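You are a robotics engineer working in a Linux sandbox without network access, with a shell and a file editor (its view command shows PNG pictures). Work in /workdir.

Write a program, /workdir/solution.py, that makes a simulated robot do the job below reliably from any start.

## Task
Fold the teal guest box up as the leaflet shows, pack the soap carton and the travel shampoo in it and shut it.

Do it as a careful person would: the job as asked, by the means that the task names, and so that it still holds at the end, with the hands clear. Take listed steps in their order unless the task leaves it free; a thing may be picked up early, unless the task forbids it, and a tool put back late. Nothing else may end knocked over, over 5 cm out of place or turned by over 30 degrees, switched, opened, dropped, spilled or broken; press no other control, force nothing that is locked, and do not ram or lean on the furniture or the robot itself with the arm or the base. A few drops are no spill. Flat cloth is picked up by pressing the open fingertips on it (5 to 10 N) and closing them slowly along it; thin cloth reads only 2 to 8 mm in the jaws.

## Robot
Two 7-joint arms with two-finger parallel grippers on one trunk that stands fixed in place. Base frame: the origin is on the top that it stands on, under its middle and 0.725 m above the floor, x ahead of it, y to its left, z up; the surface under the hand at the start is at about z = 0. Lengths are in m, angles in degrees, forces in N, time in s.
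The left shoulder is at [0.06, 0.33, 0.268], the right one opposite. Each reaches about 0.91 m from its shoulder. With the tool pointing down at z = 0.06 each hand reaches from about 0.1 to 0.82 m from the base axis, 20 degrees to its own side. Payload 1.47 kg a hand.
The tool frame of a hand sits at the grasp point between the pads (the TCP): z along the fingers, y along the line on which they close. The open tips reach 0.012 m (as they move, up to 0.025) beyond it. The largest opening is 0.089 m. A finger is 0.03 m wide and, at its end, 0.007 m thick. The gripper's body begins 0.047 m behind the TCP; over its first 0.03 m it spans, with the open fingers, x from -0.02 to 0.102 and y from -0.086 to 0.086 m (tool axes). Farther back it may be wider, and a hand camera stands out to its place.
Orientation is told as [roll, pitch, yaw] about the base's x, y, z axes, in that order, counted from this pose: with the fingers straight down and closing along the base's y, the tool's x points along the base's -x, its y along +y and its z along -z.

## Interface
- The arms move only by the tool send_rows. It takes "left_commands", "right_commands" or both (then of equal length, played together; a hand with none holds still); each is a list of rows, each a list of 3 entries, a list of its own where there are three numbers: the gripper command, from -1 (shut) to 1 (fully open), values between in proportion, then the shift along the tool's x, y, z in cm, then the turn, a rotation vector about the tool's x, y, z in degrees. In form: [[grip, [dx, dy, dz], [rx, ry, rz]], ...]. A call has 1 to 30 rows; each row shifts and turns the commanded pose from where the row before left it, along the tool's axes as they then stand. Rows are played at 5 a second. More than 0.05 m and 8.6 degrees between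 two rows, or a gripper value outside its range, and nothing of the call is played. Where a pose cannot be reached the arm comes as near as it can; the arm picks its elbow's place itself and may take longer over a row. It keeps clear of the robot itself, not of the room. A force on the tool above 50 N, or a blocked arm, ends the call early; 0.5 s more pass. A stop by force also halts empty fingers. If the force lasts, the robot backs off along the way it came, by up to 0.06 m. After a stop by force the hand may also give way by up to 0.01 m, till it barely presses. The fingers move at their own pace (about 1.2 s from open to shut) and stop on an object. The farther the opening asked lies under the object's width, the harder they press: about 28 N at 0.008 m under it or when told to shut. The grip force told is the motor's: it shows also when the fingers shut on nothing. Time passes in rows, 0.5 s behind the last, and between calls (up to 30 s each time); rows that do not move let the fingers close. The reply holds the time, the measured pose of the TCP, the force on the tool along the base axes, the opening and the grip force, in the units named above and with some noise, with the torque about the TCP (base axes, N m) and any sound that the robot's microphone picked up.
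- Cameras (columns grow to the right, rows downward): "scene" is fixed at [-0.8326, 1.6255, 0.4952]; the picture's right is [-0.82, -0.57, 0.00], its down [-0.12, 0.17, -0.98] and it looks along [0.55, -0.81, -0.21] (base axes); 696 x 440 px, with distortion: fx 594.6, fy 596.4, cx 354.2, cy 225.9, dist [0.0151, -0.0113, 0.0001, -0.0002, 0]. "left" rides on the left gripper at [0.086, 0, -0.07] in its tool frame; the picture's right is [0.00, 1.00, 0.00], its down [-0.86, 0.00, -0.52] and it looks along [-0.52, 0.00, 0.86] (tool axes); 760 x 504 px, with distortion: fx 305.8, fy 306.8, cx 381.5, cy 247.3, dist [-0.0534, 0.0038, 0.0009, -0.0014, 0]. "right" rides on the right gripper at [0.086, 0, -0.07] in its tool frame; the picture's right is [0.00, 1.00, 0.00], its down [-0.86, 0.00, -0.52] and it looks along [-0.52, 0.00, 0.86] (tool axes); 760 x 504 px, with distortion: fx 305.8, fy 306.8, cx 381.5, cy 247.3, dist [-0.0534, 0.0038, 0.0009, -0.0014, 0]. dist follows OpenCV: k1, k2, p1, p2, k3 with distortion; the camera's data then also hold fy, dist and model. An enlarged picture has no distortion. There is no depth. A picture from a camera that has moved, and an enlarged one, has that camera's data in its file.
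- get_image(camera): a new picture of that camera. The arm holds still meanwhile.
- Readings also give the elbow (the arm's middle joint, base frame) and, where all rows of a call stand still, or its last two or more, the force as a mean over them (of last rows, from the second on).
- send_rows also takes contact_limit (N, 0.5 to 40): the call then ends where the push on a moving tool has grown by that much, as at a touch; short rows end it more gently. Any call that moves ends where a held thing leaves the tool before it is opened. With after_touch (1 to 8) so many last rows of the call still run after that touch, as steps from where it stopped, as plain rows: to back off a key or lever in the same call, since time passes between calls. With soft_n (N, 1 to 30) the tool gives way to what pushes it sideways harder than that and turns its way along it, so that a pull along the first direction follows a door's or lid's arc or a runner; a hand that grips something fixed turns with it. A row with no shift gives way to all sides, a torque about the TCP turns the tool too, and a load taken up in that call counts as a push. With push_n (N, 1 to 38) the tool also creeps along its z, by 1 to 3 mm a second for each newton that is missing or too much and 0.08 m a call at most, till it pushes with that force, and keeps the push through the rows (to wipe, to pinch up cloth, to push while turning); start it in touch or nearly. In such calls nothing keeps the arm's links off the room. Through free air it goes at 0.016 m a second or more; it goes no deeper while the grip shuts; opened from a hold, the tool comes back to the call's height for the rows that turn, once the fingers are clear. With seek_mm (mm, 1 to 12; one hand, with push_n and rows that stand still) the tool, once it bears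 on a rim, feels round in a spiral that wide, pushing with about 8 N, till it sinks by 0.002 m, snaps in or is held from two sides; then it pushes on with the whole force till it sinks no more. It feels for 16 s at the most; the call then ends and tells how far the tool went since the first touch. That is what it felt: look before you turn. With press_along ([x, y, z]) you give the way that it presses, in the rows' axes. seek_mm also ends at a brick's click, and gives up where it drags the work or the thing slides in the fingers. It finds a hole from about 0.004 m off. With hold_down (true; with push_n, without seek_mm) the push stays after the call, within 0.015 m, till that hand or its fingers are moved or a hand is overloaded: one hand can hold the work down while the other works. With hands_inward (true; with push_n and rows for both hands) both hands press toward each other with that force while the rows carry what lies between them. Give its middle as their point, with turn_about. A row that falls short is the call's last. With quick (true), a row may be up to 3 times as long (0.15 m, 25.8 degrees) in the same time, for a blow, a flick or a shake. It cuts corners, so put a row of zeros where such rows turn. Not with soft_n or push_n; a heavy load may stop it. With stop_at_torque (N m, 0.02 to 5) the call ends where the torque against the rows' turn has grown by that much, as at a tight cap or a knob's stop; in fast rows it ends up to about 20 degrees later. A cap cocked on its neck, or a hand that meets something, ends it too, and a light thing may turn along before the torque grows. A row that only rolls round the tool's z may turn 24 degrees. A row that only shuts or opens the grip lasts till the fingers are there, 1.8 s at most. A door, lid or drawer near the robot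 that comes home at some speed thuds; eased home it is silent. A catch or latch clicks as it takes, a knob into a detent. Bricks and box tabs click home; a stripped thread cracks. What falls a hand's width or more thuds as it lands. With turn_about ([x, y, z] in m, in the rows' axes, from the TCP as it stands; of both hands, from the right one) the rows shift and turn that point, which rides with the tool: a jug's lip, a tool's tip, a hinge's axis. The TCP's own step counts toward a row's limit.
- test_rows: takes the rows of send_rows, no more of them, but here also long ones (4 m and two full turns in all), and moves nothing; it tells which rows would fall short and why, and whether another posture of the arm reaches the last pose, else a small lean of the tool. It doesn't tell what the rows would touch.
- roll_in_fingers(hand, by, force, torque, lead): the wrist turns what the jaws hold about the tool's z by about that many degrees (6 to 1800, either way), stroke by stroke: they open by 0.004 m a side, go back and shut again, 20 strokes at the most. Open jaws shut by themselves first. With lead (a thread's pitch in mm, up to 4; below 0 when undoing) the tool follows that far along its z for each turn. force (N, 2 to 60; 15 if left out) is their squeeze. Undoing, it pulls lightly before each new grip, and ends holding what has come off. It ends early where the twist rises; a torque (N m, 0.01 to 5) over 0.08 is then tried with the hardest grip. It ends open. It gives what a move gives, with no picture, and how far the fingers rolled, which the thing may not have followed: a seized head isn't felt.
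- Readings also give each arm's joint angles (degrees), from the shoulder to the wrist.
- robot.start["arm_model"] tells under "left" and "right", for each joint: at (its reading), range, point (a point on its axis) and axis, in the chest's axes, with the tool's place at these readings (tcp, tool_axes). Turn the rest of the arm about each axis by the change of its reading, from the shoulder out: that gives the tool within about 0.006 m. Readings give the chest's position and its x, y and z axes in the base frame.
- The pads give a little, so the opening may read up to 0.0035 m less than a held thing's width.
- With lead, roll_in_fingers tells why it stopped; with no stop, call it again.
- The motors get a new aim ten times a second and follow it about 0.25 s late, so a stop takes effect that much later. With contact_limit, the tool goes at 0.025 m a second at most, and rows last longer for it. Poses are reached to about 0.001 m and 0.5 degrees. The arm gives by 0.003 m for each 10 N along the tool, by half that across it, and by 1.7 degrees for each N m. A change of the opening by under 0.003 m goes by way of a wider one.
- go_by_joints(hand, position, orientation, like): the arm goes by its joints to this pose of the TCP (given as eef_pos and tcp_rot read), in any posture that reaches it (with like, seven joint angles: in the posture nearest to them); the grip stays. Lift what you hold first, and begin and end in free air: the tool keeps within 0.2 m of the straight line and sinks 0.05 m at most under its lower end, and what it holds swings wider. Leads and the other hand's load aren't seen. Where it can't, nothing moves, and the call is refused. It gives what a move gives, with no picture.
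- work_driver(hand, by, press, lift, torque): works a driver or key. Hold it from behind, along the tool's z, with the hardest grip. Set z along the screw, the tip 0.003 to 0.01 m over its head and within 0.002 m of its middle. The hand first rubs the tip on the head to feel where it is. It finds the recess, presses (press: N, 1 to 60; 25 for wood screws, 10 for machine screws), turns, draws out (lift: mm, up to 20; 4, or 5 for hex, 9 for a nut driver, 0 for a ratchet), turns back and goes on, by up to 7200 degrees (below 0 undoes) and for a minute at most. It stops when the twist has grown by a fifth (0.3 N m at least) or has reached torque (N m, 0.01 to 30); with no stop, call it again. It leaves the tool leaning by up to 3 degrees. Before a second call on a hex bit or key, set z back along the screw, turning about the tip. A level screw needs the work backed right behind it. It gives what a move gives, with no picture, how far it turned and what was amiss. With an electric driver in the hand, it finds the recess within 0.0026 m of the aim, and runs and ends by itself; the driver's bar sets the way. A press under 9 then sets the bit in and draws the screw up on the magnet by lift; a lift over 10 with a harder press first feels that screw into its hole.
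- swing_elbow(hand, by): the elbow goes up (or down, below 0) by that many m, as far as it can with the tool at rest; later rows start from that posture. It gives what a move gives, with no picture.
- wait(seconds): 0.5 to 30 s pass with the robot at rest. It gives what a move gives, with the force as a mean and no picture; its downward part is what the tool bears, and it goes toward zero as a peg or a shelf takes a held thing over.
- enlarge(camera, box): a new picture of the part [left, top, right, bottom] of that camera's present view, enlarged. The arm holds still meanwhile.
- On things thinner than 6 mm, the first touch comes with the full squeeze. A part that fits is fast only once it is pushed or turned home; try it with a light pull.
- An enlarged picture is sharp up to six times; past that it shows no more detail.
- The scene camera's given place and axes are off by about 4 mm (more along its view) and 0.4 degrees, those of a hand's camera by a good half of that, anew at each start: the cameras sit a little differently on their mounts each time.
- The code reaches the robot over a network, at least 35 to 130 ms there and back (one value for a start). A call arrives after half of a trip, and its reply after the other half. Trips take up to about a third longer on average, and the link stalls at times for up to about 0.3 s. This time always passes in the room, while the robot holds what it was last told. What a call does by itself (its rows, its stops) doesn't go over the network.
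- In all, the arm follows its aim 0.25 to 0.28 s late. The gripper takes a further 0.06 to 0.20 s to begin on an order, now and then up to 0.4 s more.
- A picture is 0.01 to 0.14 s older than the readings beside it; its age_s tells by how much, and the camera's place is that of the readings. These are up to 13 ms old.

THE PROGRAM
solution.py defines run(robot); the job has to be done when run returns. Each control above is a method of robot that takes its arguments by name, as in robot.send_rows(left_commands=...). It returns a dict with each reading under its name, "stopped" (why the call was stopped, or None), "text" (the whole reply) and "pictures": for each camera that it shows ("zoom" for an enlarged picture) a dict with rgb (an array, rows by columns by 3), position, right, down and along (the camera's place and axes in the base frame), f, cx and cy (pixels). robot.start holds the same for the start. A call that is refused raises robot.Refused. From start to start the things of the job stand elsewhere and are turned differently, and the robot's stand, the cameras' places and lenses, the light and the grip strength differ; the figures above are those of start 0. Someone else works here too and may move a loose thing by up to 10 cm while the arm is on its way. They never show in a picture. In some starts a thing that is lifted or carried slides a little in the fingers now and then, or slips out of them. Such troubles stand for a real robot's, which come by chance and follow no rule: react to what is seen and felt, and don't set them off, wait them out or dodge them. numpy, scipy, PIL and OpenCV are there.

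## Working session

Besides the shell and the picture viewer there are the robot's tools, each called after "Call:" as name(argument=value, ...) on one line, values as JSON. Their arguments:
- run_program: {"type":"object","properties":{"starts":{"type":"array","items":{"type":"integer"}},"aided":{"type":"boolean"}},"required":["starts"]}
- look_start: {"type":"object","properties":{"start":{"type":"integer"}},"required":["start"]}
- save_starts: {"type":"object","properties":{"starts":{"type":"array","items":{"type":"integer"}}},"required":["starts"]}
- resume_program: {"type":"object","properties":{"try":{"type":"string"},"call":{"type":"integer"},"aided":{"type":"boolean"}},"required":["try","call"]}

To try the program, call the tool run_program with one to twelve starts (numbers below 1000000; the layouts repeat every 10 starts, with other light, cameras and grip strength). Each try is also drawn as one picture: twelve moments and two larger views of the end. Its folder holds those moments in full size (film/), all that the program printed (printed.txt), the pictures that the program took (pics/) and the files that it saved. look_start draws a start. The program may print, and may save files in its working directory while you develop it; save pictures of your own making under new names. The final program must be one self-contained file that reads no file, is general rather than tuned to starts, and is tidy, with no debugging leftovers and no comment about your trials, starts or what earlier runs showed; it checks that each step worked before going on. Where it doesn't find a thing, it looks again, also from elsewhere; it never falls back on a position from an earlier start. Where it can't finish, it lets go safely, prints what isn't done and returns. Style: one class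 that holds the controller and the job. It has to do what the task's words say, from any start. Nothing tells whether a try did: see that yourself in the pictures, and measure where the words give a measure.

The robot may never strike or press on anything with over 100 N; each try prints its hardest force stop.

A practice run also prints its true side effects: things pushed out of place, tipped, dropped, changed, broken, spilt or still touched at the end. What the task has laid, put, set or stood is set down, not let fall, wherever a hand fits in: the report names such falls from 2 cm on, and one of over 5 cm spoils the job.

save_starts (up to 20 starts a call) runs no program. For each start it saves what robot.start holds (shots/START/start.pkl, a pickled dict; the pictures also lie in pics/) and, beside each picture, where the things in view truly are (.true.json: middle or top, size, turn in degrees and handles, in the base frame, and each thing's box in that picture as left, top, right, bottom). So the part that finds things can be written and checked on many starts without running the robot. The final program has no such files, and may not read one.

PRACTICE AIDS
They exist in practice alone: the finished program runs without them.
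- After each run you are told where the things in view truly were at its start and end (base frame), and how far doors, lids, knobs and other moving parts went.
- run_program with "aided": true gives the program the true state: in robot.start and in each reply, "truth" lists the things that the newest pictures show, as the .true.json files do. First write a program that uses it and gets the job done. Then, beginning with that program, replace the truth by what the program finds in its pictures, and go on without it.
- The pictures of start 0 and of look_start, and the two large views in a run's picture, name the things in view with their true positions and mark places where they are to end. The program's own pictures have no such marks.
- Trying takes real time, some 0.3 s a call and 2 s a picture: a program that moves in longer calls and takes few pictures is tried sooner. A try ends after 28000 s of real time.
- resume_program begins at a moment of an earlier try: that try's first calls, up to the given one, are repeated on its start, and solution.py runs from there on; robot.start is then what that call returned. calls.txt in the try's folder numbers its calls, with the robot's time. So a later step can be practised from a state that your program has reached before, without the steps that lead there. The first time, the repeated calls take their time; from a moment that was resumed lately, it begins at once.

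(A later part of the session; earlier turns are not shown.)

```bash
cd /workdir/dev; cat src/00_head.py src/20_card.py src/30_look.py src/80_job.py
```

```text
"""Folds the teal guest box from its flat blank, packs soap and shampoo, and shuts it.

World lengths are in metres. Places on the box are in millimetres in the box's own frame:
u to its right, v towards the lid, z up, from the middle of its floor.
"""
import re
from collections import namedtuple
from contextlib import suppress

import cv2
import numpy as np
from scipy.optimize import minimize
from scipy.spatial.transform import Rotation

HANDS = ("left", "right")
SIDE = {"left": 1, "right": -1}
OTHER = {"left": "right", "right": "left"}
X, Y, Z = np.eye(3)
OPEN = 0.089
FINGER = 0.03               # a finger's width
ROW_TIME = 0.2
FRONT_LIMIT = 0.37          # the blank stays behind this x: the leaflet or the table's edge is there
DRAG_FOLLOWS = 0.68         # the share of a dragging stroke that the blank follows
PRELOAD = 0.0025
FLAT_WORK, FRONT_WORK, BOX_WORK = 0.19, 0.26, 0.29      # x of the box's middle at three stages of the job
# Card springs back: how far each kind of flap is creased, where it should rest then, and the least that will do.
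Crease = namedtuple("Crease", "angle rest least")
CREASES = {"front": Crease(166, 81, 74), "front ear": Crease(168, 88, 68), "back ear": Crease(161, 85, 72),
           "inner": Crease(97, 39, 28), "wing": Crease(179, 94, 84), "tuck": Crease(103, 54, 40)}
SPRING = 0.6                # the share of any further creasing that stays
SIDE_WALL = ("outer", "rim", "inner", "front ear", "back ear")      # what a finished side wall is made of
HELD = 10                   # the lid leans this far from upright while its wings are creased
CLOSING = (0.27, 0.11, 86)  # to be shut, the box stands at this x and y and is turned this far, its front to one hand
AJAR = 58                   # the lid leans this far from upright while its tuck flap is bent in
ITEMS = {"soap": (0.082, 0.052, 0.024), "shampoo": (0.103, 0.042, 0.022)}
ENOUGH_OF = {"soap": 2000, "shampoo": 260}      # pixels of its colour that place an item well
GOOD_FIT = 0.67             # the share of the box's outline that a view must bear out
ELBOW_ROOM = 0.425          # the elbows stay this near the middle: a wall may stand beside an arm
MOST_SWING = 44             # the arm does not keep its elbow swung farther than this
HAND_OUTLINE = np.array([(x, side * y, z) for side in (1, 0, -1) for x, y, z in (
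    (0.015, 0.055, 0.012), (-0.015, 0.055, 0.012), (0.02, 0.086, -0.05), (-0.02, 0.086, -0.05), (0.11, 0.025, -0.08),
    (-0.058, 0.022, -0.1), (0.03, 0.03, -0.2), (-0.03, 0.03, -0.2))])
MOUNT_DOUBT = (0.0025, 0.0025, 0.004, 0.005, 0.005, 0.005)   # how far (m, radians) a hand's camera may sit askew
# Where the fingertips go to look round: x, distance from the middle, z, and how far the camera is turned outward.
# The last figure is the share of an item's pixels that will do by then.
VIEWPOINTS = ((0.3, 0.16, 0.24, 0, 1), (0.29, 0.14, 0.21, 90, 1), (0.29, 0.48, 0.26, 0, 1), (0.3, 0.3, 0.3, -35, 1),
              (0.25, 0.6, 0.22, 10, 1), (0.37, 0.15, 0.33, 25, 0.35))
POLE = (np.array([0.0, 0.0, 0.1]), np.array([-0.1, 0.0, 0.7]))

# A hand's state: the point midway between the fingertips, the tool's axes, and the opening.
Pose = namedtuple("Pose", "tip axes gap")
# A hand camera's view: its place, axes and lens, and maps of what is hidden, of teal's edges and of each colour.
View = namedtuple("View", "hand place axes lens hidden slopes colours")
# Soap or shampoo as it lies: its middle, the heading of its length, and its length, width and height.
Item = namedtuple("Item", "centre yaw size")
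# A hold on an item: the hand's pose as it took it, over which end its camera is, and how far it leans.
Grip = namedtuple("Grip", "name hand grasp camera lean")

# A panel of the flat blank: what it hangs on, a point of that crease, the way out from it, its outline.
Panel = namedtuple("Panel", "parent crease out outline")
Edges = namedtuple("Edges", "outline panel point out cut")
CARD = 1.9
HALF_U, HALF_V, WALL, EAR = 90.6, 58.3, 58.3, 54.5


def draw_blank():
    def both_sides(half):
        return half + [(-u, v) for u, v in half[::-1]]

    notch = [(11 * np.cos(a), -116.6 + 11 * np.sin(a)) for a in (1.3, 0.8, 0.4, 0.0)]
    corner = [(56.2 + 22 * np.cos(a), 262 + 22 * np.sin(a)) for a in np.linspace(0, np.pi / 2, 5)]
    blank = {
        "floor": Panel(None, (0, 0), (0, 1), both_sides([(90.75, -58.5), (90.75, 58.5)])),
        "front": Panel("floor", (0, -58.5), (0, -1), both_sides(notch + [(88.5, -116.6), (88.5, -58.5)])),
        "back": Panel("floor", (0, 58.5), (0, 1), both_sides([(88.5, 58.5), (88.5, 116.5)])),
        "lid": Panel("back", (0, 116.5), (0, 1), both_sides([(82.5, 116.5), (82.5, 231.3)])),
        "tuck": Panel("lid", (0, 231.3), (0, 1), both_sides([(78.2, 231.3)] + corner)),
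    }
    ear = [(88.5, 60.5), (138, 61), (142.8, 65), (142.8, 98.9), (118, 112.8), (88.5, 114.9)]
    wing = [(82.5, 119.8), (92, 121.1), (101, 126), (110, 134), (122.8, 150.5), (132.3, 167.8), (132.3, 209), (82.5, 227)]
    for side in (1, -1):
        for name, parent, crease, outline in (
                ("front ear", "front", (88.5, -88), [(u, -v) for u, v in ear]),
                ("back ear", "back", (88.5, 88), ear),
                ("outer", "floor", (90.75, 0), [(90.75, -59.2), (148.9, -59.2), (148.9, 59.2), (90.75, 59.2)]),
                ("rim", ("outer", side), (148.9, 0), [(148.9, -57), (153.6, -56), (153.6, 56), (148.9, 57)]),
                ("inner", ("rim", side), (153.6, 0), [(153.6, -56), (210.4, -53), (210.4, 53), (153.6, 56)]),
                ("wing", "lid", (82.5, 185), wing)):
            blank[name, side] = Panel(parent, (side * crease[0], crease[1]), (side, 0),
                                      [(side * u, v) for u, v in outline][::side])
    return {name: Panel(p.parent, np.r_[p.crease, CARD / 2], np.r_[p.out, 0.0],
                        np.c_[p.outline, np.full(len(p.outline), CARD / 2)]) for name, p in blank.items()}


def map_blank():
    """A picture of the flat blank, two pixels to the mm, that holds each panel's number."""
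    numbers = np.full((1200, 1200), -1, np.int16)
    for number, outline in PANELS + [(-1, slot) for slot in SLOTS]:
        cv2.fillPoly(numbers, [np.round(16 * (2 * outline[:, :2] + 599.5)).astype(np.int32)], number, shift=4)
    return numbers


def panel_at(points):
    column, row = np.clip(np.nan_to_num(2 * points[:, :2]) + 600, 0, 1199).astype(int).T
    return BLANK_MAP[row, column]


def trace_blank():
    """Points along all outlines: the outline's and the panel's number, the way out, and whether it is a cut edge."""
    rows = []
    for index, (number, outline) in enumerate(PANELS + [(NAMES.index("floor"), slot) for slot in SLOTS]):
        for start, end in zip(outline, np.roll(outline, -1, axis=0)):
            count = int(np.ceil(np.linalg.norm(end - start) / 7))
            rows += [np.r_[index, number, start + (end - start) * share, np.cross(end - start, Z)]
                     for share in (np.arange(count) + 0.5) / max(count, 1)]
    rows = np.array(rows)
    outlines, panels, points, outs = rows[:, 0].astype(int), rows[:, 1].astype(int), rows[:, 2:5], rows[:, 5:]
    outs /= np.linalg.norm(outs, axis=1)[:, None]
    outs[panel_at(points + 1.5 * outs) == panels] *= -1
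    beyond = panel_at(points + 1.5 * outs)
    parents = np.array([NAMES.index(panel.parent or name) for name, panel in BLANK.items()])
    return Edges(outlines, panels, points, outs, (beyond < 0) | ((parents[beyond] != panels) & (parents[panels] != beyond)))


def hangs_on(name, other):
    return name is not None and (name == other or hangs_on(BLANK[name].parent, other))


BLANK = draw_blank()
NAMES = list(BLANK)
HANGS_ON = np.array([[hangs_on(name, other) for other in NAMES] for name in NAMES])
PANELS = list(enumerate(panel.outline for panel in BLANK.values()))
SLOTS = [np.array([(u * 85.2, v * 21.5, CARD / 2), (u * 89.4, v * 21.5, CARD / 2), (u * 89.4, v * 44.2, CARD / 2),
                   (u * 85.2, v * 44.2, CARD / 2)]) for u in (1, -1) for v in (1, -1)]
BLANK_MAP = map_blank()
EDGES = trace_blank()


def item_parts(name, size):
    """The corners of an item's convex parts about its middle, and whether each part has the item's colour."""
    def block(xs, ys=(-0.5, 0.5), zs=(-0.5, 0.5)):
        corners = np.array([(x, y, z) for x in xs for y in ys for z in zs]) * ITEMS[name]
        return corners if size[1] > size[2] else corners[:, [0, 2, 1]]

    if name == "soap":
        return [(block((-0.5, 0.5)), 1)]
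    cap = np.array([(x * size[0], 0.009 * cosd(a), 0.009 * sind(a)) for x in (0.33, 0.5) for a in range(0, 360, 45)])
    bands = [(block((-0.495, -0.405), (-0.46, 0.46), [face]), 1) for face in (-0.5, 0.5)]
    return [(cap, 1), (block((-0.405, 0.33)), 0), (block((-0.495, -0.405)), 0)] + bands


class Failed(Exception):
    """A step did not work and may be tried again."""


class GiveUp(Exception):
    """A step did not work, even when tried again."""


def turn(axis, degrees):
    axis = np.asarray(axis, float)
    return Rotation.from_rotvec(axis / np.linalg.norm(axis) * np.radians(degrees)).as_matrix()


def unit(vector):
    return np.asarray(vector, float) / np.linalg.norm(vector)


def heading(vector):
    return np.degrees(np.arctan2(vector[1], vector[0]))


def wrap(degrees):
    return (degrees + 180.0) % 360.0 - 180.0


def cosd(degrees):
    return np.cos(np.radians(degrees))


def sind(degrees):
    return np.sin(np.radians(degrees))


def tool(camera, fingers=-Z):
    """Tool axes with the fingers pointing along `fingers` and the camera on the side `camera`."""
    z = unit(fingers)
    x = unit(camera - z * np.dot(camera, z))
    return np.column_stack([x, np.cross(z, x), z])


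def finger_length(gap):
    """How far the fingertips reach beyond the TCP; they swing forward as they shut."""
    return np.sqrt(0.0546 ** 2 - (gap / 2 - 0.0089) ** 2) - 0.0293


def tcp_of(pose):
    return pose.tip - pose.axes[:, 2] * finger_length(pose.gap)


def lifted(pose, height):
    return pose._replace(tip=pose.tip + Z * height)


def drawn_back(pose, distance):
    return pose._replace(tip=pose.tip - pose.axes[:, 2] * distance)


def stand_off(normal):
    """How far (mm) the axis of shut fingers is from a card that they touch; `normal` is in the tool's x, y."""
    x, y = np.abs(normal)
    return CARD / 2 + max(15 * x + 4 * y, 6 * x + 12.5 * y)


def kind(name):
    return name if isinstance(name, str) else name[0]


def springs_back_to(name, degrees):
    return CREASES[kind(name)].rest + SPRING * (degrees - CREASES[kind(name)].angle)


    # ------------------------------------------------------------------ the box's shape

    def at(self, u, v, z=0.0):
        return self.centre + self.axes @ np.array([u, v, z]) / 1000

    def set_frame(self, centre, yaw):
        self.centre, self.axes = np.array([centre[0], centre[1], 0.0]), turn(Z, yaw)

    def placements(self, folds):
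        """For each panel, the turn and the shift that take it from the flat blank to its folded place."""
        placed = {None: (np.eye(3), np.zeros(3))}
        for name, panel in BLANK.items():
            frame, origin = placed[panel.parent]
            step = turn(np.cross(panel.out, Z), folds[name])
            placed[name] = frame @ step, origin + frame @ (panel.crease - step @ panel.crease)
        return placed

    def corners(self):
        """All corners of all panels, in metres from the box's middle along its own axes."""
        placed = self.placements(self.folds)
        return np.vstack([panel.outline @ placed[name][0].T + placed[name][1] for name, panel in BLANK.items()]) / 1000

    def swung(self, pose, name, degrees):
        """A pose carried along by a panel as it folds on by `degrees`."""
        frame, origin = self.placements(self.folds)[BLANK[name].parent]
        pivot = self.at(*(frame @ BLANK[name].crease + origin))
        step = turn(self.axes @ frame @ np.cross(BLANK[name].out, Z), degrees)
        return Pose(pivot + step @ (pose.tip - pivot), step @ pose.axes, pose.gap)

    def on_panel(self, name, point, axes=np.eye(3), folds=None):
        """A pose given on the flat blank, where its panel takes it; `folds` overrides some angles."""
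        frame, origin = self.placements({**self.folds, **(folds or {})})[name]
        return Pose(self.at(*(frame @ point + origin)), self.axes @ frame @ axes, 0.0)

    def lies_flat(self, name):
        return name is None or (self.folds[name] < 5 and self.lies_flat(BLANK[name].parent))

    def on_flat_card(self, points):
        """Whether each point lies well inside the big panels that are flat on the table."""
        u, v, _ = (1000 * (points - self.centre) @ self.axes).T
        nearest = -90 if self.lies_flat("front") else -35
        inside = (abs(u) < 65) & (v > nearest) & (v < 255)
        for side in (1, -1):
            if self.lies_flat(("inner", side)):
                inside |= (side * u > 0) & (side * u < 185) & (abs(v) < 35)
        return inside

    def flat_spots(self):
        spots = np.array([self.at(u, v, CARD) for u in range(-180, 181, 20) for v in range(-85, 251, 15)])
        return spots[self.on_flat_card(spots)]

    # ------------------------------------------------------------------ looking

    def look(self, view):
        """Brings the box's place and folds up to date. False if the view speaks against what is expected."""
        expected, in_view = (self.centre, self.axes, self.folds), self.match_edges(view, 4)[3].sum()
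        found, looked_for = self.follow_box([view])
        if looked_for < 18:
            self.centre, self.axes, self.folds = expected
            found, looked_for = self.fit_nearby([view])
        self.dbg_look(found, looked_for, in_view)  #dbg
        if found < max(18, GOOD_FIT * looked_for):
            self.centre, self.axes, self.folds = expected
            return in_view < 30
        self.last_seen = dict(self.folds)
        return True

    def confirm(self, hand):
        if not self.look(self.view(hand)):
            raise Failed("the box does not look as it should")

    def check_box(self, hand):
        """Looks at the box just before touching it, and gives the step up if it has been moved."""
        before = [self.at(u, v) for u in (-150, 150) for v in (-100, 100)]
        self.confirm(hand)
        after = [self.at(u, v) for u in (-150, 150) for v in (-100, 100)]
        if np.linalg.norm(np.subtract(after, before), axis=1).max() > 0.015:
            raise Failed("the box is not where it was")

    def check_item(self, hand, name):
        before = self.items[name]
        if not self.find_item([self.view(hand)], name):
            raise Failed(f"the {name} is not to be seen where it was")
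        now = self.items[name]
        turned = wrap(now.yaw - before.yaw) if name == "shampoo" else wrap(2 * (now.yaw - before.yaw)) / 2
        self.items[name] = now._replace(yaw=before.yaw + turned)
        if np.linalg.norm(now.centre - before.centre) > 0.025 or abs(turned) > 15 or now.size != before.size:
            raise Failed(f"the {name} is not where it was")

    def clear_height(self):
        """A height at which fingertips pass over all of the box."""
        return max(0.1, self.corners()[:, 2].max() + 0.035)

    def overview(self, hand):
        pose = Pose(np.array([0.31, self.centre[1], 0.25]), tool(X), OPEN)
        self.make_room(hand, pose.tip)
        self.travel(hand, pose, 0.25)
        self.confirm(hand)

    def survey(self):
        """Looks from one place after another till all that is lost is found."""
        views, clear = [], self.clear_height()
        for x, y, z, outward, share in VIEWPOINTS:
            hands = sorted((hand for hand in HANDS if self.room[hand] > y + 0.1),
                           key=lambda hand: SIDE[hand] * self.aim[hand].tip[1])
            for hand in hands:
                pose = Pose(np.array([x, SIDE[hand] * y, max(z, clear)]), tool(turn(Z, SIDE[hand] * outward) @ X), OPEN)
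                self.travel(hand, pose, max(self.aim[hand].tip[2], clear))
            views += [self.view(hand) for hand in hands]
            if hands and len(views) > 2:
                self.lost = {name for name in sorted(self.lost)
                             if not (self.find_box(views) if name == "box" else self.find_item(views, name, share))}
                self.dbg_state('survey')  #dbg
                if not self.lost:
                    return
        raise GiveUp(f"the {min(self.lost)} is nowhere to be seen")

    # ------------------------------------------------------------------ the job

    def repeat(self, action, done, trouble, tries=3):
        """Does `action` till `done()` holds. After each mishap the hands let go and all is looked at anew."""
        for tries_left in range(tries, -1, -1):
            try:
                if self.unsure:
                    self.hands_off()
                    self.survey()
                    self.unsure = False
                if done():
                    return
                if tries_left:
                    action()
            except (Failed, self.robot.Refused) as mishap:
                print(f"Looking again: {mishap}.")
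                self.log('   <%d> MISHAP' % self.robot.n, mishap)  #dbg
                self.lost.add("box")
                self.unsure = True
        raise GiveUp(trouble)

    def hands_off(self):
        """Sets down or lets go of whatever the hands hold, and lifts them clear."""
        if self.held:
            with suppress(Failed):
                self.check_held()
                self.put_aside()
        if self.held:
            self.touch_down(self.held.hand, floor=0.004, speed=0.025)
            with suppress(Failed):
                self.release()
        for hand in HANDS:
            self.resync(hand)
            if 0.0008 < self.width(hand) < 0.01:
                self.set_gap(hand, 0.035)
        for hand in HANDS:
            self.rise(hand, self.clear_height())
        apart = self.aim["left"].tip - self.aim["right"].tip
        if np.linalg.norm(apart) < 0.2:
            self.play({hand: self.line(self.aim[hand], [self.shifted(hand, SIDE[hand] * 0.04 * unit(apart * [1, 1, 0]))])
                       for hand in HANDS})

    def find_things(self):
        """Finds all things, and chooses the work place: an arm has room as far out as it stood or a thing lies."""
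        self.repeat(self.survey, lambda: not self.lost, "the hands cannot look round")
        for hand in HANDS:
            self.room[hand] = max(self.room[hand], *(SIDE[hand] * item.centre[1] + 0.05 for item in self.items.values()))
        self.work_y = 0.025 * sum(SIDE[hand] for hand in HANDS if self.roomy(hand))
        self.roomy_side = 1 if self.work_y >= 0 else -1

    def do(self):
        steps = [("find the box, the soap and the shampoo", self.find_things),
                 ("clear the work place", self.clear_place),
                 ("crease the front wall", self.crease_front_wall),
                 ("crease the front ears", self.crease_front_ears),
                 ("crease the back ears and the side walls", self.crease_side_flaps),
                 ("set up and lock the walls", self.set_up_walls),
                 ("pack the soap and the shampoo", self.pack),
                 ("crease the lid's flaps", self.prepare_lid),
                 ("shut the lid", self.close_box)]
        try:
            while steps:
                steps[0][1]()
                self.log('   <%d> DONE' % self.robot.n, steps[0][0])  #dbg
                steps.pop(0)
            print("The box is folded, packed and shut.")
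        except GiveUp as trouble:
            print(f"Stopped: {trouble}. Not done: {'; '.join(what for what, _ in steps)}.")
        self.hands_off()
```

```bash
cd /workdir/dev; cat src/10_arms.py
```

```text
class Job:
    def __init__(self, robot):
        self.robot = robot
        self.reply = robot.start
        self.arm_model = robot.start["arm_model"]
        self.chest = np.array(robot.start["chest position"])
        self.aim = {hand: self.measured(hand) for hand in HANDS}
        self.room = {hand: max(ELBOW_ROOM, SIDE[hand] * self.aim[hand].tip[1]) for hand in HANDS}
        self.work_y, self.roomy_side = 0.0, 1
        for hand in HANDS:
            self.room[hand] += max(0.0, self.crowding(hand, self.joints(hand))[0])
        self.centre, self.axes = None, None
        self.folds, self.last_seen = dict.fromkeys(BLANK, 0.0), dict.fromkeys(BLANK, 0.0)
        self.mounts = {hand: np.zeros(6) for hand in HANDS}
        self.crease_angles = {name: CREASES[kind(name)].angle for name in BLANK if kind(name) in CREASES}
        self.lost, self.unsure = {"box", *ITEMS}, True
        self.items, self.packed, self.held, self.no_good = {}, {}, None, []
        self.holder, self.clicks, self.rolled, self.failed_rolls, self.locked = None, 0, {}, 0, []
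        self.dbg_init()  #dbg

    # ------------------------------------------------------------------ readings

    def measured(self, hand, gap=None):
        gap = self.width(hand) if gap is None else gap
        axes = Rotation.from_euler("xyz", self.reply[hand + "_tcp_rot"], degrees=True).as_matrix() @ tool(-X)
        return Pose(np.array(self.reply[hand + "_eef_pos"]) + axes[:, 2] * finger_length(gap), axes, gap)

    def width(self, hand):
        return float(np.clip(self.reply[hand + "_gripper_width"], 0.0, OPEN))

    def force(self, hand):
        return np.array(self.reply[hand + "_ft_force"])

    def joints(self, hand):
        return np.array(self.reply[hand + "_joint angles"], float)

    def off_aim(self, hand):
        return np.linalg.norm(self.measured(hand, self.aim[hand].gap).tip - self.aim[hand].tip)

    def listen(self, reply):
        """Counts the clicks that a reply tells of, and passes it on."""
        self.clicks += sum(line.count("click") for line in reply["text"].splitlines() if "heard" in line)
        return reply

    def resync(self, hand):
        """After a touch the commanded pose is known only roughly, till the next move by joints."""
        self.aim[hand] = self.measured(hand, self.aim[hand].gap)

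    # ------------------------------------------------------------------ the arms' postures

    def roomy(self, hand):
        return self.room[hand] > 0.55

    def shoulder(self, hand):
        return self.chest + self.arm_model[hand]["point"][0]

    def chain(self, hand, joints):
        """TCP, tool axes, and a point and the direction of each joint's axis."""
        model = self.arm_model[hand]
        own_axes = np.array(model["axis"]) / np.linalg.norm(model["axis"], axis=1)[:, None]
        steps = Rotation.from_rotvec(own_axes * np.radians(joints - np.array(model["at"]))[:, None]).as_matrix()
        frame, origin, points, axes = np.eye(3), self.chest, [], []
        for point, axis, step in zip(np.array(model["point"]), own_axes, steps):
            points.append(origin + frame @ point)
            axes.append(frame @ axis)
            origin, frame = origin + frame @ (point - step @ point), frame @ step
        return origin + frame @ model["tcp"], frame @ np.array(model["tool_axes"]).T, np.array(points), np.array(axes)

    def crowding(self, hand, joints):
        """By how much (m) the arm reaches towards a wall, the camera pole or a joint's end."""
        tcp, _, points, axes = self.chain(hand, joints)
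        room = max(self.room[hand], SIDE[hand] * tcp[1])
        across = abs(axes[3][1])
        elbow = SIDE[hand] * points[3][1] + 0.1 * across + 0.05 * np.sqrt(1.0 - min(across, 1.0) ** 2)
        upper_arm = SIDE[hand] * (0.25 * points[1][1] + 0.75 * points[2][1]) + 0.05
        limbs = np.array([points[2], points[3], (points[3] + points[4]) / 2, points[4]]) - POLE[0]
        along = unit(POLE[1] - POLE[0])
        from_pole = np.linalg.norm(limbs - np.outer(limbs @ along, along), axis=1)
        low, high = np.array(self.arm_model[hand]["range"]).T
        ends = (np.maximum(low - joints, joints - high) + 4.0) * 0.002
        behind = -0.1 - 0.8 * max(points[3][2] - 0.35, 0.0) - points[3][0]
        line = unit(points[5] - points[1])
        sideways = unit(np.cross(Z, line)) @ unit(np.cross(np.cross(line, points[3] - points[1]), line))
        swung = 0.3 * (abs(sideways) - sind(MOST_SWING))
        folded = 0.205 - np.linalg.norm((points[6] - points[0])[:2])
        twisted = 0.0003 * (abs(joints[2]) - 90)
        return np.r_[elbow - room, upper_arm - room, behind, swung, [0.11, 0.14, 0.09, 0.09] - from_pole, folded, twisted, ends]

    def solve(self, hand, joints, pose, steps, aside=None):
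        """The posture at `pose` that takes the least motion, or has the elbow `aside` m out of the arm's plane."""
        for _ in range(steps):
            tcp, frame, points, axes = self.chain(hand, joints)
            error = np.r_[tcp_of(pose) - tcp, Rotation.from_matrix(pose.axes @ frame.T).as_rotvec()]
            jacobian = np.vstack([np.cross(axes, tcp - points).T, axes.T])
            if aside is not None:
                inward = SIDE[hand] * unit(np.cross(points[5] - points[1], Z))
                error = np.r_[error, aside - inward @ (points[3] - points[1])]
                jacobian = np.vstack([jacobian, np.cross(axes, points[3] - points) @ inward * (np.arange(7) < 3)])
            step = np.degrees(jacobian.T @ np.linalg.solve(jacobian @ jacobian.T + 1e-5 * np.eye(len(error)), error))
            joints = joints + step * min(1.0, 25 / np.abs(step).max(initial=1e-9))
        return joints

    def worst_crowding(self, hand, joints, poses):
        """The most that the arm is crowded as rows lead it through the poses."""
        worst = -1.0
        for pose in poses:
            joints = self.solve(hand, joints, pose, 2)
            worst = max(worst, self.crowding(hand, joints).max())
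        missed = np.linalg.norm(self.chain(hand, joints)[0] - tcp_of(poses[-1]))
        return worst if missed < 0.003 else worst + 1.0

    def wrist_angle(self, hand, pose):
        """The camera's bearing from the arm's own plane; the wrist cannot turn through 180 degrees."""
        upright = Rotation.align_vectors([-Z], [pose.axes[:, 2]])[0].as_matrix() @ pose.axes
        return wrap(heading(upright[:, 0]) - heading(pose.tip - self.shoulder(hand)))

    def best_posture(self, hand, poses):
        """The crowding, and an elbow-up posture at the first pose swung as far as all the poses need."""
        bearing = -SIDE[hand] * heading(poses[0].tip - self.shoulder(hand))
        seed = np.array([bearing, -10.0, 0.0, 140.0, 0.0, 50.0, SIDE[hand] * self.wrist_angle(hand, poses[0])])
        upright, found = self.solve(hand, seed, poses[0], 10, 0.0), []
        for offsets in ((0.0, 0.03, 0.06, 0.09, 0.12, 0.15, 0.18), (-0.04, -0.08, -0.12)):
            joints = upright
            for aside in offsets:
                joints = self.solve(hand, joints, poses[0], 6, aside)
                if abs(joints[2]) > 90:
                    joints = joints * [1, -1, 1, 1, 1, 1, 1] + [180, 0, 180, 0, 0, 0, 0]
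                joints[::2] = wrap(joints[::2])
                found.append((self.worst_crowding(hand, joints, poses), joints))
                if found[-1][0] < -0.005:
                    return found[-1]
        return min(found, key=lambda option: option[0])

    # ------------------------------------------------------------------ moving

    @staticmethod
    def row(last, pose):
        shift = 100 * last.axes.T @ (tcp_of(pose) - tcp_of(last))
        twist = Rotation.from_matrix(last.axes.T @ pose.axes).as_rotvec(degrees=True)
        return [float(np.clip(2 * pose.gap / OPEN - 1, -1, 1)), shift.tolist(), twist.tolist()]

    def play(self, paths, resumes=4, **options):
        """Plays {hand: [Pose, ...]}, a row for each pose. Returns why it stopped, or None.

        It goes on after a stop that is no obstacle: card leaving the fingers, or a jolt on the holding hand.
        """
        count = max(len(path) for path in paths.values())
        paths = {hand: list(path) + [path[-1]] * (count - len(path)) for hand, path in paths.items()}
        if self.holder in paths:
            self.holder = None
        for first in range(0, count, 30):
            commands = {}
            for hand, path in paths.items():
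                poses = [self.aim[hand]] + path[first:first + 30]
                commands[hand + "_commands"] = [self.row(*pair) for pair in zip(poses, poses[1:])]
                self.aim[hand] = poses[-1]
            self.reply = self.listen(self.robot.send_rows(**commands, **options))
            self.dbg_row(paths, options)  #dbg
            stopped = self.reply["stopped"]
            if not stopped:
                continue
            jolted, at_row = f"({self.holder} hand)" in stopped, re.search(r"row (\d+)", stopped)
            if resumes and at_row and (jolted or "left the tool" in stopped):
                row = first + int(at_row[1]) - 1
                self.aim.update({hand: self.measured(hand, path[row].gap) for hand, path in paths.items()})
                if jolted:
                    self.resync(self.holder)
                    self.press_on(self.holder)
                return self.play({hand: self.line(self.aim[hand], [path[row]], 0.04) + path[row + 1:]
                                  for hand, path in paths.items()}, resumes - 1, **options)
            for hand in paths:
                self.resync(hand)
            return stopped
        return None

    @staticmethod
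    def line(start, goals, speed=0.2, spin=40.0):
        """Rows along straight lines from `start` through the poses `goals`."""
        path = []
        for goal in goals:
            twist = Rotation.from_matrix(start.axes.T @ goal.axes).as_rotvec()
            angle = np.linalg.norm(twist)
            length = np.linalg.norm(goal.tip - start.tip)
            swing = length + 0.025 * angle + abs(finger_length(goal.gap) - finger_length(start.gap))
            time = max(length / speed, swing / 0.24, np.degrees(angle) / spin, abs(goal.gap - start.gap) / 0.07)
            count = max(1, int(np.ceil(time / ROW_TIME - 1e-6)))
            for share in np.arange(1, count + 1) / count:
                path.append(Pose(start.tip + (goal.tip - start.tip) * share,
                                 start.axes @ Rotation.from_rotvec(twist * share).as_matrix(),
                                 start.gap + (goal.gap - start.gap) * share))
            start = goal
        return path

    def move(self, hand, *goals, speed=0.2, spin=40.0, **options):
        return self.play({hand: self.line(self.aim[hand], goals, speed, spin)}, **options)

    def shifted(self, hand, by):
        return self.aim[hand]._replace(tip=self.aim[hand].tip + by)

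    def set_gap(self, hand, gap):
        """Opens or shuts the fingers with their tips staying at their height."""
        goal = self.aim[hand]._replace(gap=gap)
        return self.play({hand: self.line(self.aim[hand], [goal]) + [goal] * 2})

    def rise(self, hand, height):
        """Lifts the fingertips straight up to at least `height`."""
        if self.aim[hand].tip[2] < height - 0.002:
            self.move(hand, self.shifted(hand, Z * (height - self.aim[hand].tip[2])))
        self.true_up(hand)

    def true_up(self, hand):
        """In free air: takes out what touches and rows that fell short have left of an error."""
        twist = Rotation.from_matrix(self.aim[hand].axes.T @ self.measured(hand).axes).magnitude()
        if self.off_aim(hand) + 0.05 * twist > 0.0018:
            self.by_joints(hand, self.aim[hand], self.joints(hand))

    def at_arms_length(self, hand, pose, least):
        outward = (pose.tip - self.shoulder(hand)) * [1, 1, 0]
        return pose._replace(tip=pose.tip + unit(outward) * max(0.0, least - np.linalg.norm(outward)))

    def level_path(self, hand, goal):
        """Rows to `goal` that pass round the arm's own base and turn the wrist the way it can go."""
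        start, shoulder = self.aim[hand], self.shoulder(hand)
        wrist = [self.wrist_angle(hand, pose) for pose in (start, goal)]
        bearing = [heading(pose.tip - shoulder) for pose in (start, goal)]
        reach = [np.linalg.norm((pose.tip - shoulder)[:2]) for pose in (start, goal)]
        yaw = wrist[1] - wrist[0] + bearing[1] - bearing[0]
        lean = Rotation.from_matrix(start.axes.T @ turn(Z, -yaw) @ goal.axes).as_rotvec()
        stages = []
        for share in np.linspace(0, 1, 2 + int(max(abs(yaw), 3 * abs(bearing[1] - bearing[0])) / 40))[1:]:
            axes = turn(Z, yaw * share) @ start.axes @ Rotation.from_rotvec(lean * share).as_matrix()
            stage = Pose(start.tip + (goal.tip - start.tip) * share, axes, goal.gap)
            stages.append(self.at_arms_length(hand, stage, min(0.26, *reach)))
        return self.line(start._replace(gap=goal.gap), stages)

    def by_joints(self, hand, pose, posture):
        """Goes to the pose in the posture nearest to `posture`. False if the arm finds no way."""
        orientation = Rotation.from_matrix(pose.axes @ tool(-X).T).as_euler("xyz", degrees=True)
        try:
            self.reply = self.listen(self.robot.go_by_joints(hand=hand, position=tcp_of(pose).tolist(),
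                                                             orientation=orientation.tolist(), like=posture.tolist()))
        except self.robot.Refused:
            self.log('   <refused', hand, pose.tip, str(__import__('sys').exc_info()[1])[:200])  #dbg
            return False
        self.aim[hand], self.holder = pose, None if self.holder == hand else self.holder
        self.dbg_row({hand: [pose]}, {"joints": posture.round()})  #dbg
        return True

    def joint_route(self, hand, across, posture):
        """Stations on or above the rows `across`, with postures, between which the arm sags and swings out least."""
        routes, now = [], self.joints(hand)
        allowed = max(0.0, *(self.crowding(hand, joints).max() for joints in (now, posture)))
        for count, anew, reach in ((1, False, 0.265), (2, False, 0.265), (2, True, 0.265), (3, False, 0.265), (3, True, 0.265),
                                   (2, True, 0.33), (3, True, 0.33), (5, False, 0.265), (5, True, 0.265), (5, True, 0.31)):
            stations = [self.at_arms_length(hand, lifted(across[max(len(across) * k // count - 1, 0)], 0.01), reach)
                        for k in range(1, count)]
            if reach > 0.3 and any(np.linalg.norm(pose.tip - self.aim[OTHER[hand]].tip) < 0.2 for pose in stations):
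                continue
            postures = [self.best_posture(hand, [station])[1] if anew else
                        self.solve(hand, now + (posture - now) * (k + 1) / count, station, 6)
                        for k, station in enumerate(stations)] + [posture]
            passed = [first + share * (second - first) for first, second in zip([now] + postures, postures)
                      for share in (0.25, 0.5, 0.75, 1.0)]
            lowest = min(self.chain(hand, joints)[0][2] for joints in passed)
            sag = min(tcp_of(self.aim[hand])[2], tcp_of(across[-1])[2]) - lowest
            trouble = max(sag - 0.008, max(self.crowding(hand, joints).max() for joints in passed) - allowed - 0.006)
            routes.append((max(trouble, 0.0) + 0.001 * count, sag, list(zip(stations + across[-1:], postures))))
            if trouble < 0.002:
                break
        self.log('   <route', hand, [round(float(route[0]), 3) for route in routes])  #dbg
        return min(routes, key=lambda route: route[0])[1:]

    def travel(self, hand, goal, height, then=()):
        """Up to `height`, across, and down to `goal`, in a posture that also suits the poses `then`."""
        self.rise(hand, height)
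        above = goal._replace(tip=np.r_[goal.tip[:2], max(height, goal.tip[2])])
        across = self.level_path(hand, above)
        down = self.line(above, [goal]) if above.tip[2] > goal.tip[2] else []
        last = then[-1] if then else goal
        ahead = down + self.line(goal, [*then, last._replace(tip=np.r_[last.tip[:2], max(height, 0.1, last.tip[2])])])
        if self.worst_crowding(hand, self.joints(hand), across + ahead) < 0.002:
            stopped = self.play({hand: across + down})
        else:
            if abs(self.aim[hand].gap - goal.gap) > 0.001:
                self.play({hand: self.line(self.aim[hand], [self.aim[hand]._replace(gap=goal.gap)])})
            posture = self.best_posture(hand, [above] + ahead)[1]
            sag, route = self.joint_route(hand, across, posture)
            if sag > 0.02 and height < 0.15:
                return self.travel(hand, goal, height + max(sag, 0.04), then)
            arrived = [self.by_joints(hand, *station) for station in route][-1]
            if not arrived:
                detour = Pose(np.array([0.29, SIDE[hand] * 0.3, max(0.2, height)]), tool(X), goal.gap)
                self.by_joints(hand, detour, self.best_posture(hand, [detour])[1])
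                if not any(self.by_joints(hand, pose, posture) for pose in (above, lifted(above, 0.06), lifted(above, 0.14))):
                    raise Failed(f"the {hand} arm finds no way")
            stopped = self.reply["stopped"] or (self.move(hand, goal) if self.aim[hand].tip[2] > goal.tip[2] + 1e-4 else None)
        if not stopped and 0.004 < self.off_aim(hand) < 0.015:
            self.true_up(hand)
        if stopped or self.off_aim(hand) > 0.006:
            self.resync(hand)
            raise Failed(f"the {hand} arm did not get where it was sent")

    def reachable(self, hand, pose):
        """Asks the robot whether some posture of the arm reaches the pose."""
        text = self.robot.test_rows(**{hand + "_commands": [self.row(self.aim[hand], pose)]})["text"]
        self.log('   <test', hand, pose.tip.round(3), text[:260])  #dbg
        return "fall short" not in text or "another posture" in text

    def park(self, hand, y=0.25):
        side = SIDE[hand]
        camera = side * Y if y < 0.3 else X
        self.travel(hand, Pose(np.array([0.29, side * y, 0.12]), tool(camera), self.aim[hand].gap), 0.1)

    def touch_down(self, hand, floor=-0.003, speed=0.015):
        """Lowers the hand gently till it touches, but no lower than `floor`. True at a touch."""
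        last = self.aim[hand]
        stopped = self.move(hand, self.shifted(hand, Z * (floor - last.tip[2])), speed=speed, contact_limit=3)
        self.aim[hand] = last._replace(tip=np.r_[last.tip[:2], self.aim[hand].tip[2]])
        return bool(stopped)

    def press_against(self, hand, direction, most, force=6.0):
        """Steps along the table till an edge pushes back with `force`. False if none does within `most`."""
        gone, table = 0.0, self.measured(hand).tip[2]
        while gone < most:
            bearing, risen = max(self.force(hand)[2], 0.0), self.measured(hand).tip[2] - table
            missing = force + np.dot(self.force(hand), direction) + 0.5 * bearing
            if missing < 0 and risen < 0.0006:
                return True
            step = np.clip(missing * 0.0004, 0.0006 * (missing > 0), 0.0025)
            sink = min(risen, 0.001) if risen >= 0.0006 else -0.0003 * max(bearing - 3.5, 0.0)
            self.play({hand: [self.shifted(hand, direction * step - Z * sink)] * 3})
            gone += max(step, 0.001)
        return missing < 2

    def hold_down(self, hand, point, axes):
        """Pins the card to the table with shut fingers; the push stays till the hand is moved."""
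        low = Pose(point + Z * 0.008, axes, 0.0)
        self.travel(hand, lifted(low, 0.082), 0.09, then=[low])
        posture = self.solve(hand, self.joints(hand), low, 6)
        if abs(posture[1]) < 15 and abs(posture[2]) > 60:       # so near the shoulder's singularity the arm trembles
            self.by_joints(hand, self.aim[hand], self.solve(hand, self.joints(hand), self.aim[hand], 8, 0.15))
        self.move(hand, low)
        self.touch_down(hand)
        self.press_on(hand)

    def press_on(self, hand):
        self.move(hand, self.shifted(hand, -Z * 0.0003 * max(12 - self.force(hand)[2], 0)), speed=0.008)
        for _ in range(3):
            if not self.play({hand: [self.aim[hand]] * 5}, push_n=18, hold_down=True):
                break
        self.resync(hand)
        self.holder = hand

    def ease(self, hand, points):
        """How far (m) points lie inside the part of the table where an upright hand works easily."""
        points = np.asarray(points)[..., :2]
        own, other = (np.linalg.norm(points - self.shoulder(h)[:2], axis=-1) for h in (hand, OTHER[hand]))
        nearest = 0.22 if self.roomy(hand) else 0.25
        return np.minimum.reduce([own - nearest, 0.6 - own, other - 0.22, np.linalg.norm(points, axis=-1) - 0.14,
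                                  points[..., 0] - 0.11, 0.33 - points[..., 0]])

    def body_clearance(self, pose):
        """How far (m) a hand stays from the arms' bases and the camera pole."""
        outline = tcp_of(pose) + HAND_OUTLINE @ pose.axes.T
        bases = [np.linalg.norm((outline - self.shoulder(hand))[:, :2], axis=1).min() - 0.065 for hand in HANDS]
        return min(*bases, np.linalg.norm(outline[:, :2] - [0.015, 0.0], axis=1).min() - 0.05)

    def make_room(self, hand, *points):
        """Parks the other hand if it is near the way of this one to the points."""
        other, tip = OTHER[hand], self.aim[OTHER[hand]].tip
        needed, most = max(SIDE[other] * point[1] for point in points) + 0.17, 0.5 if self.roomy(other) else 0.345
        if tip[0] > 0.1 and SIDE[other] * tip[1] < min(needed, most - 0.005):
            self.park(other, 0.25 if needed < 0.25 else np.clip(needed + 0.04, 0.345, most))
```

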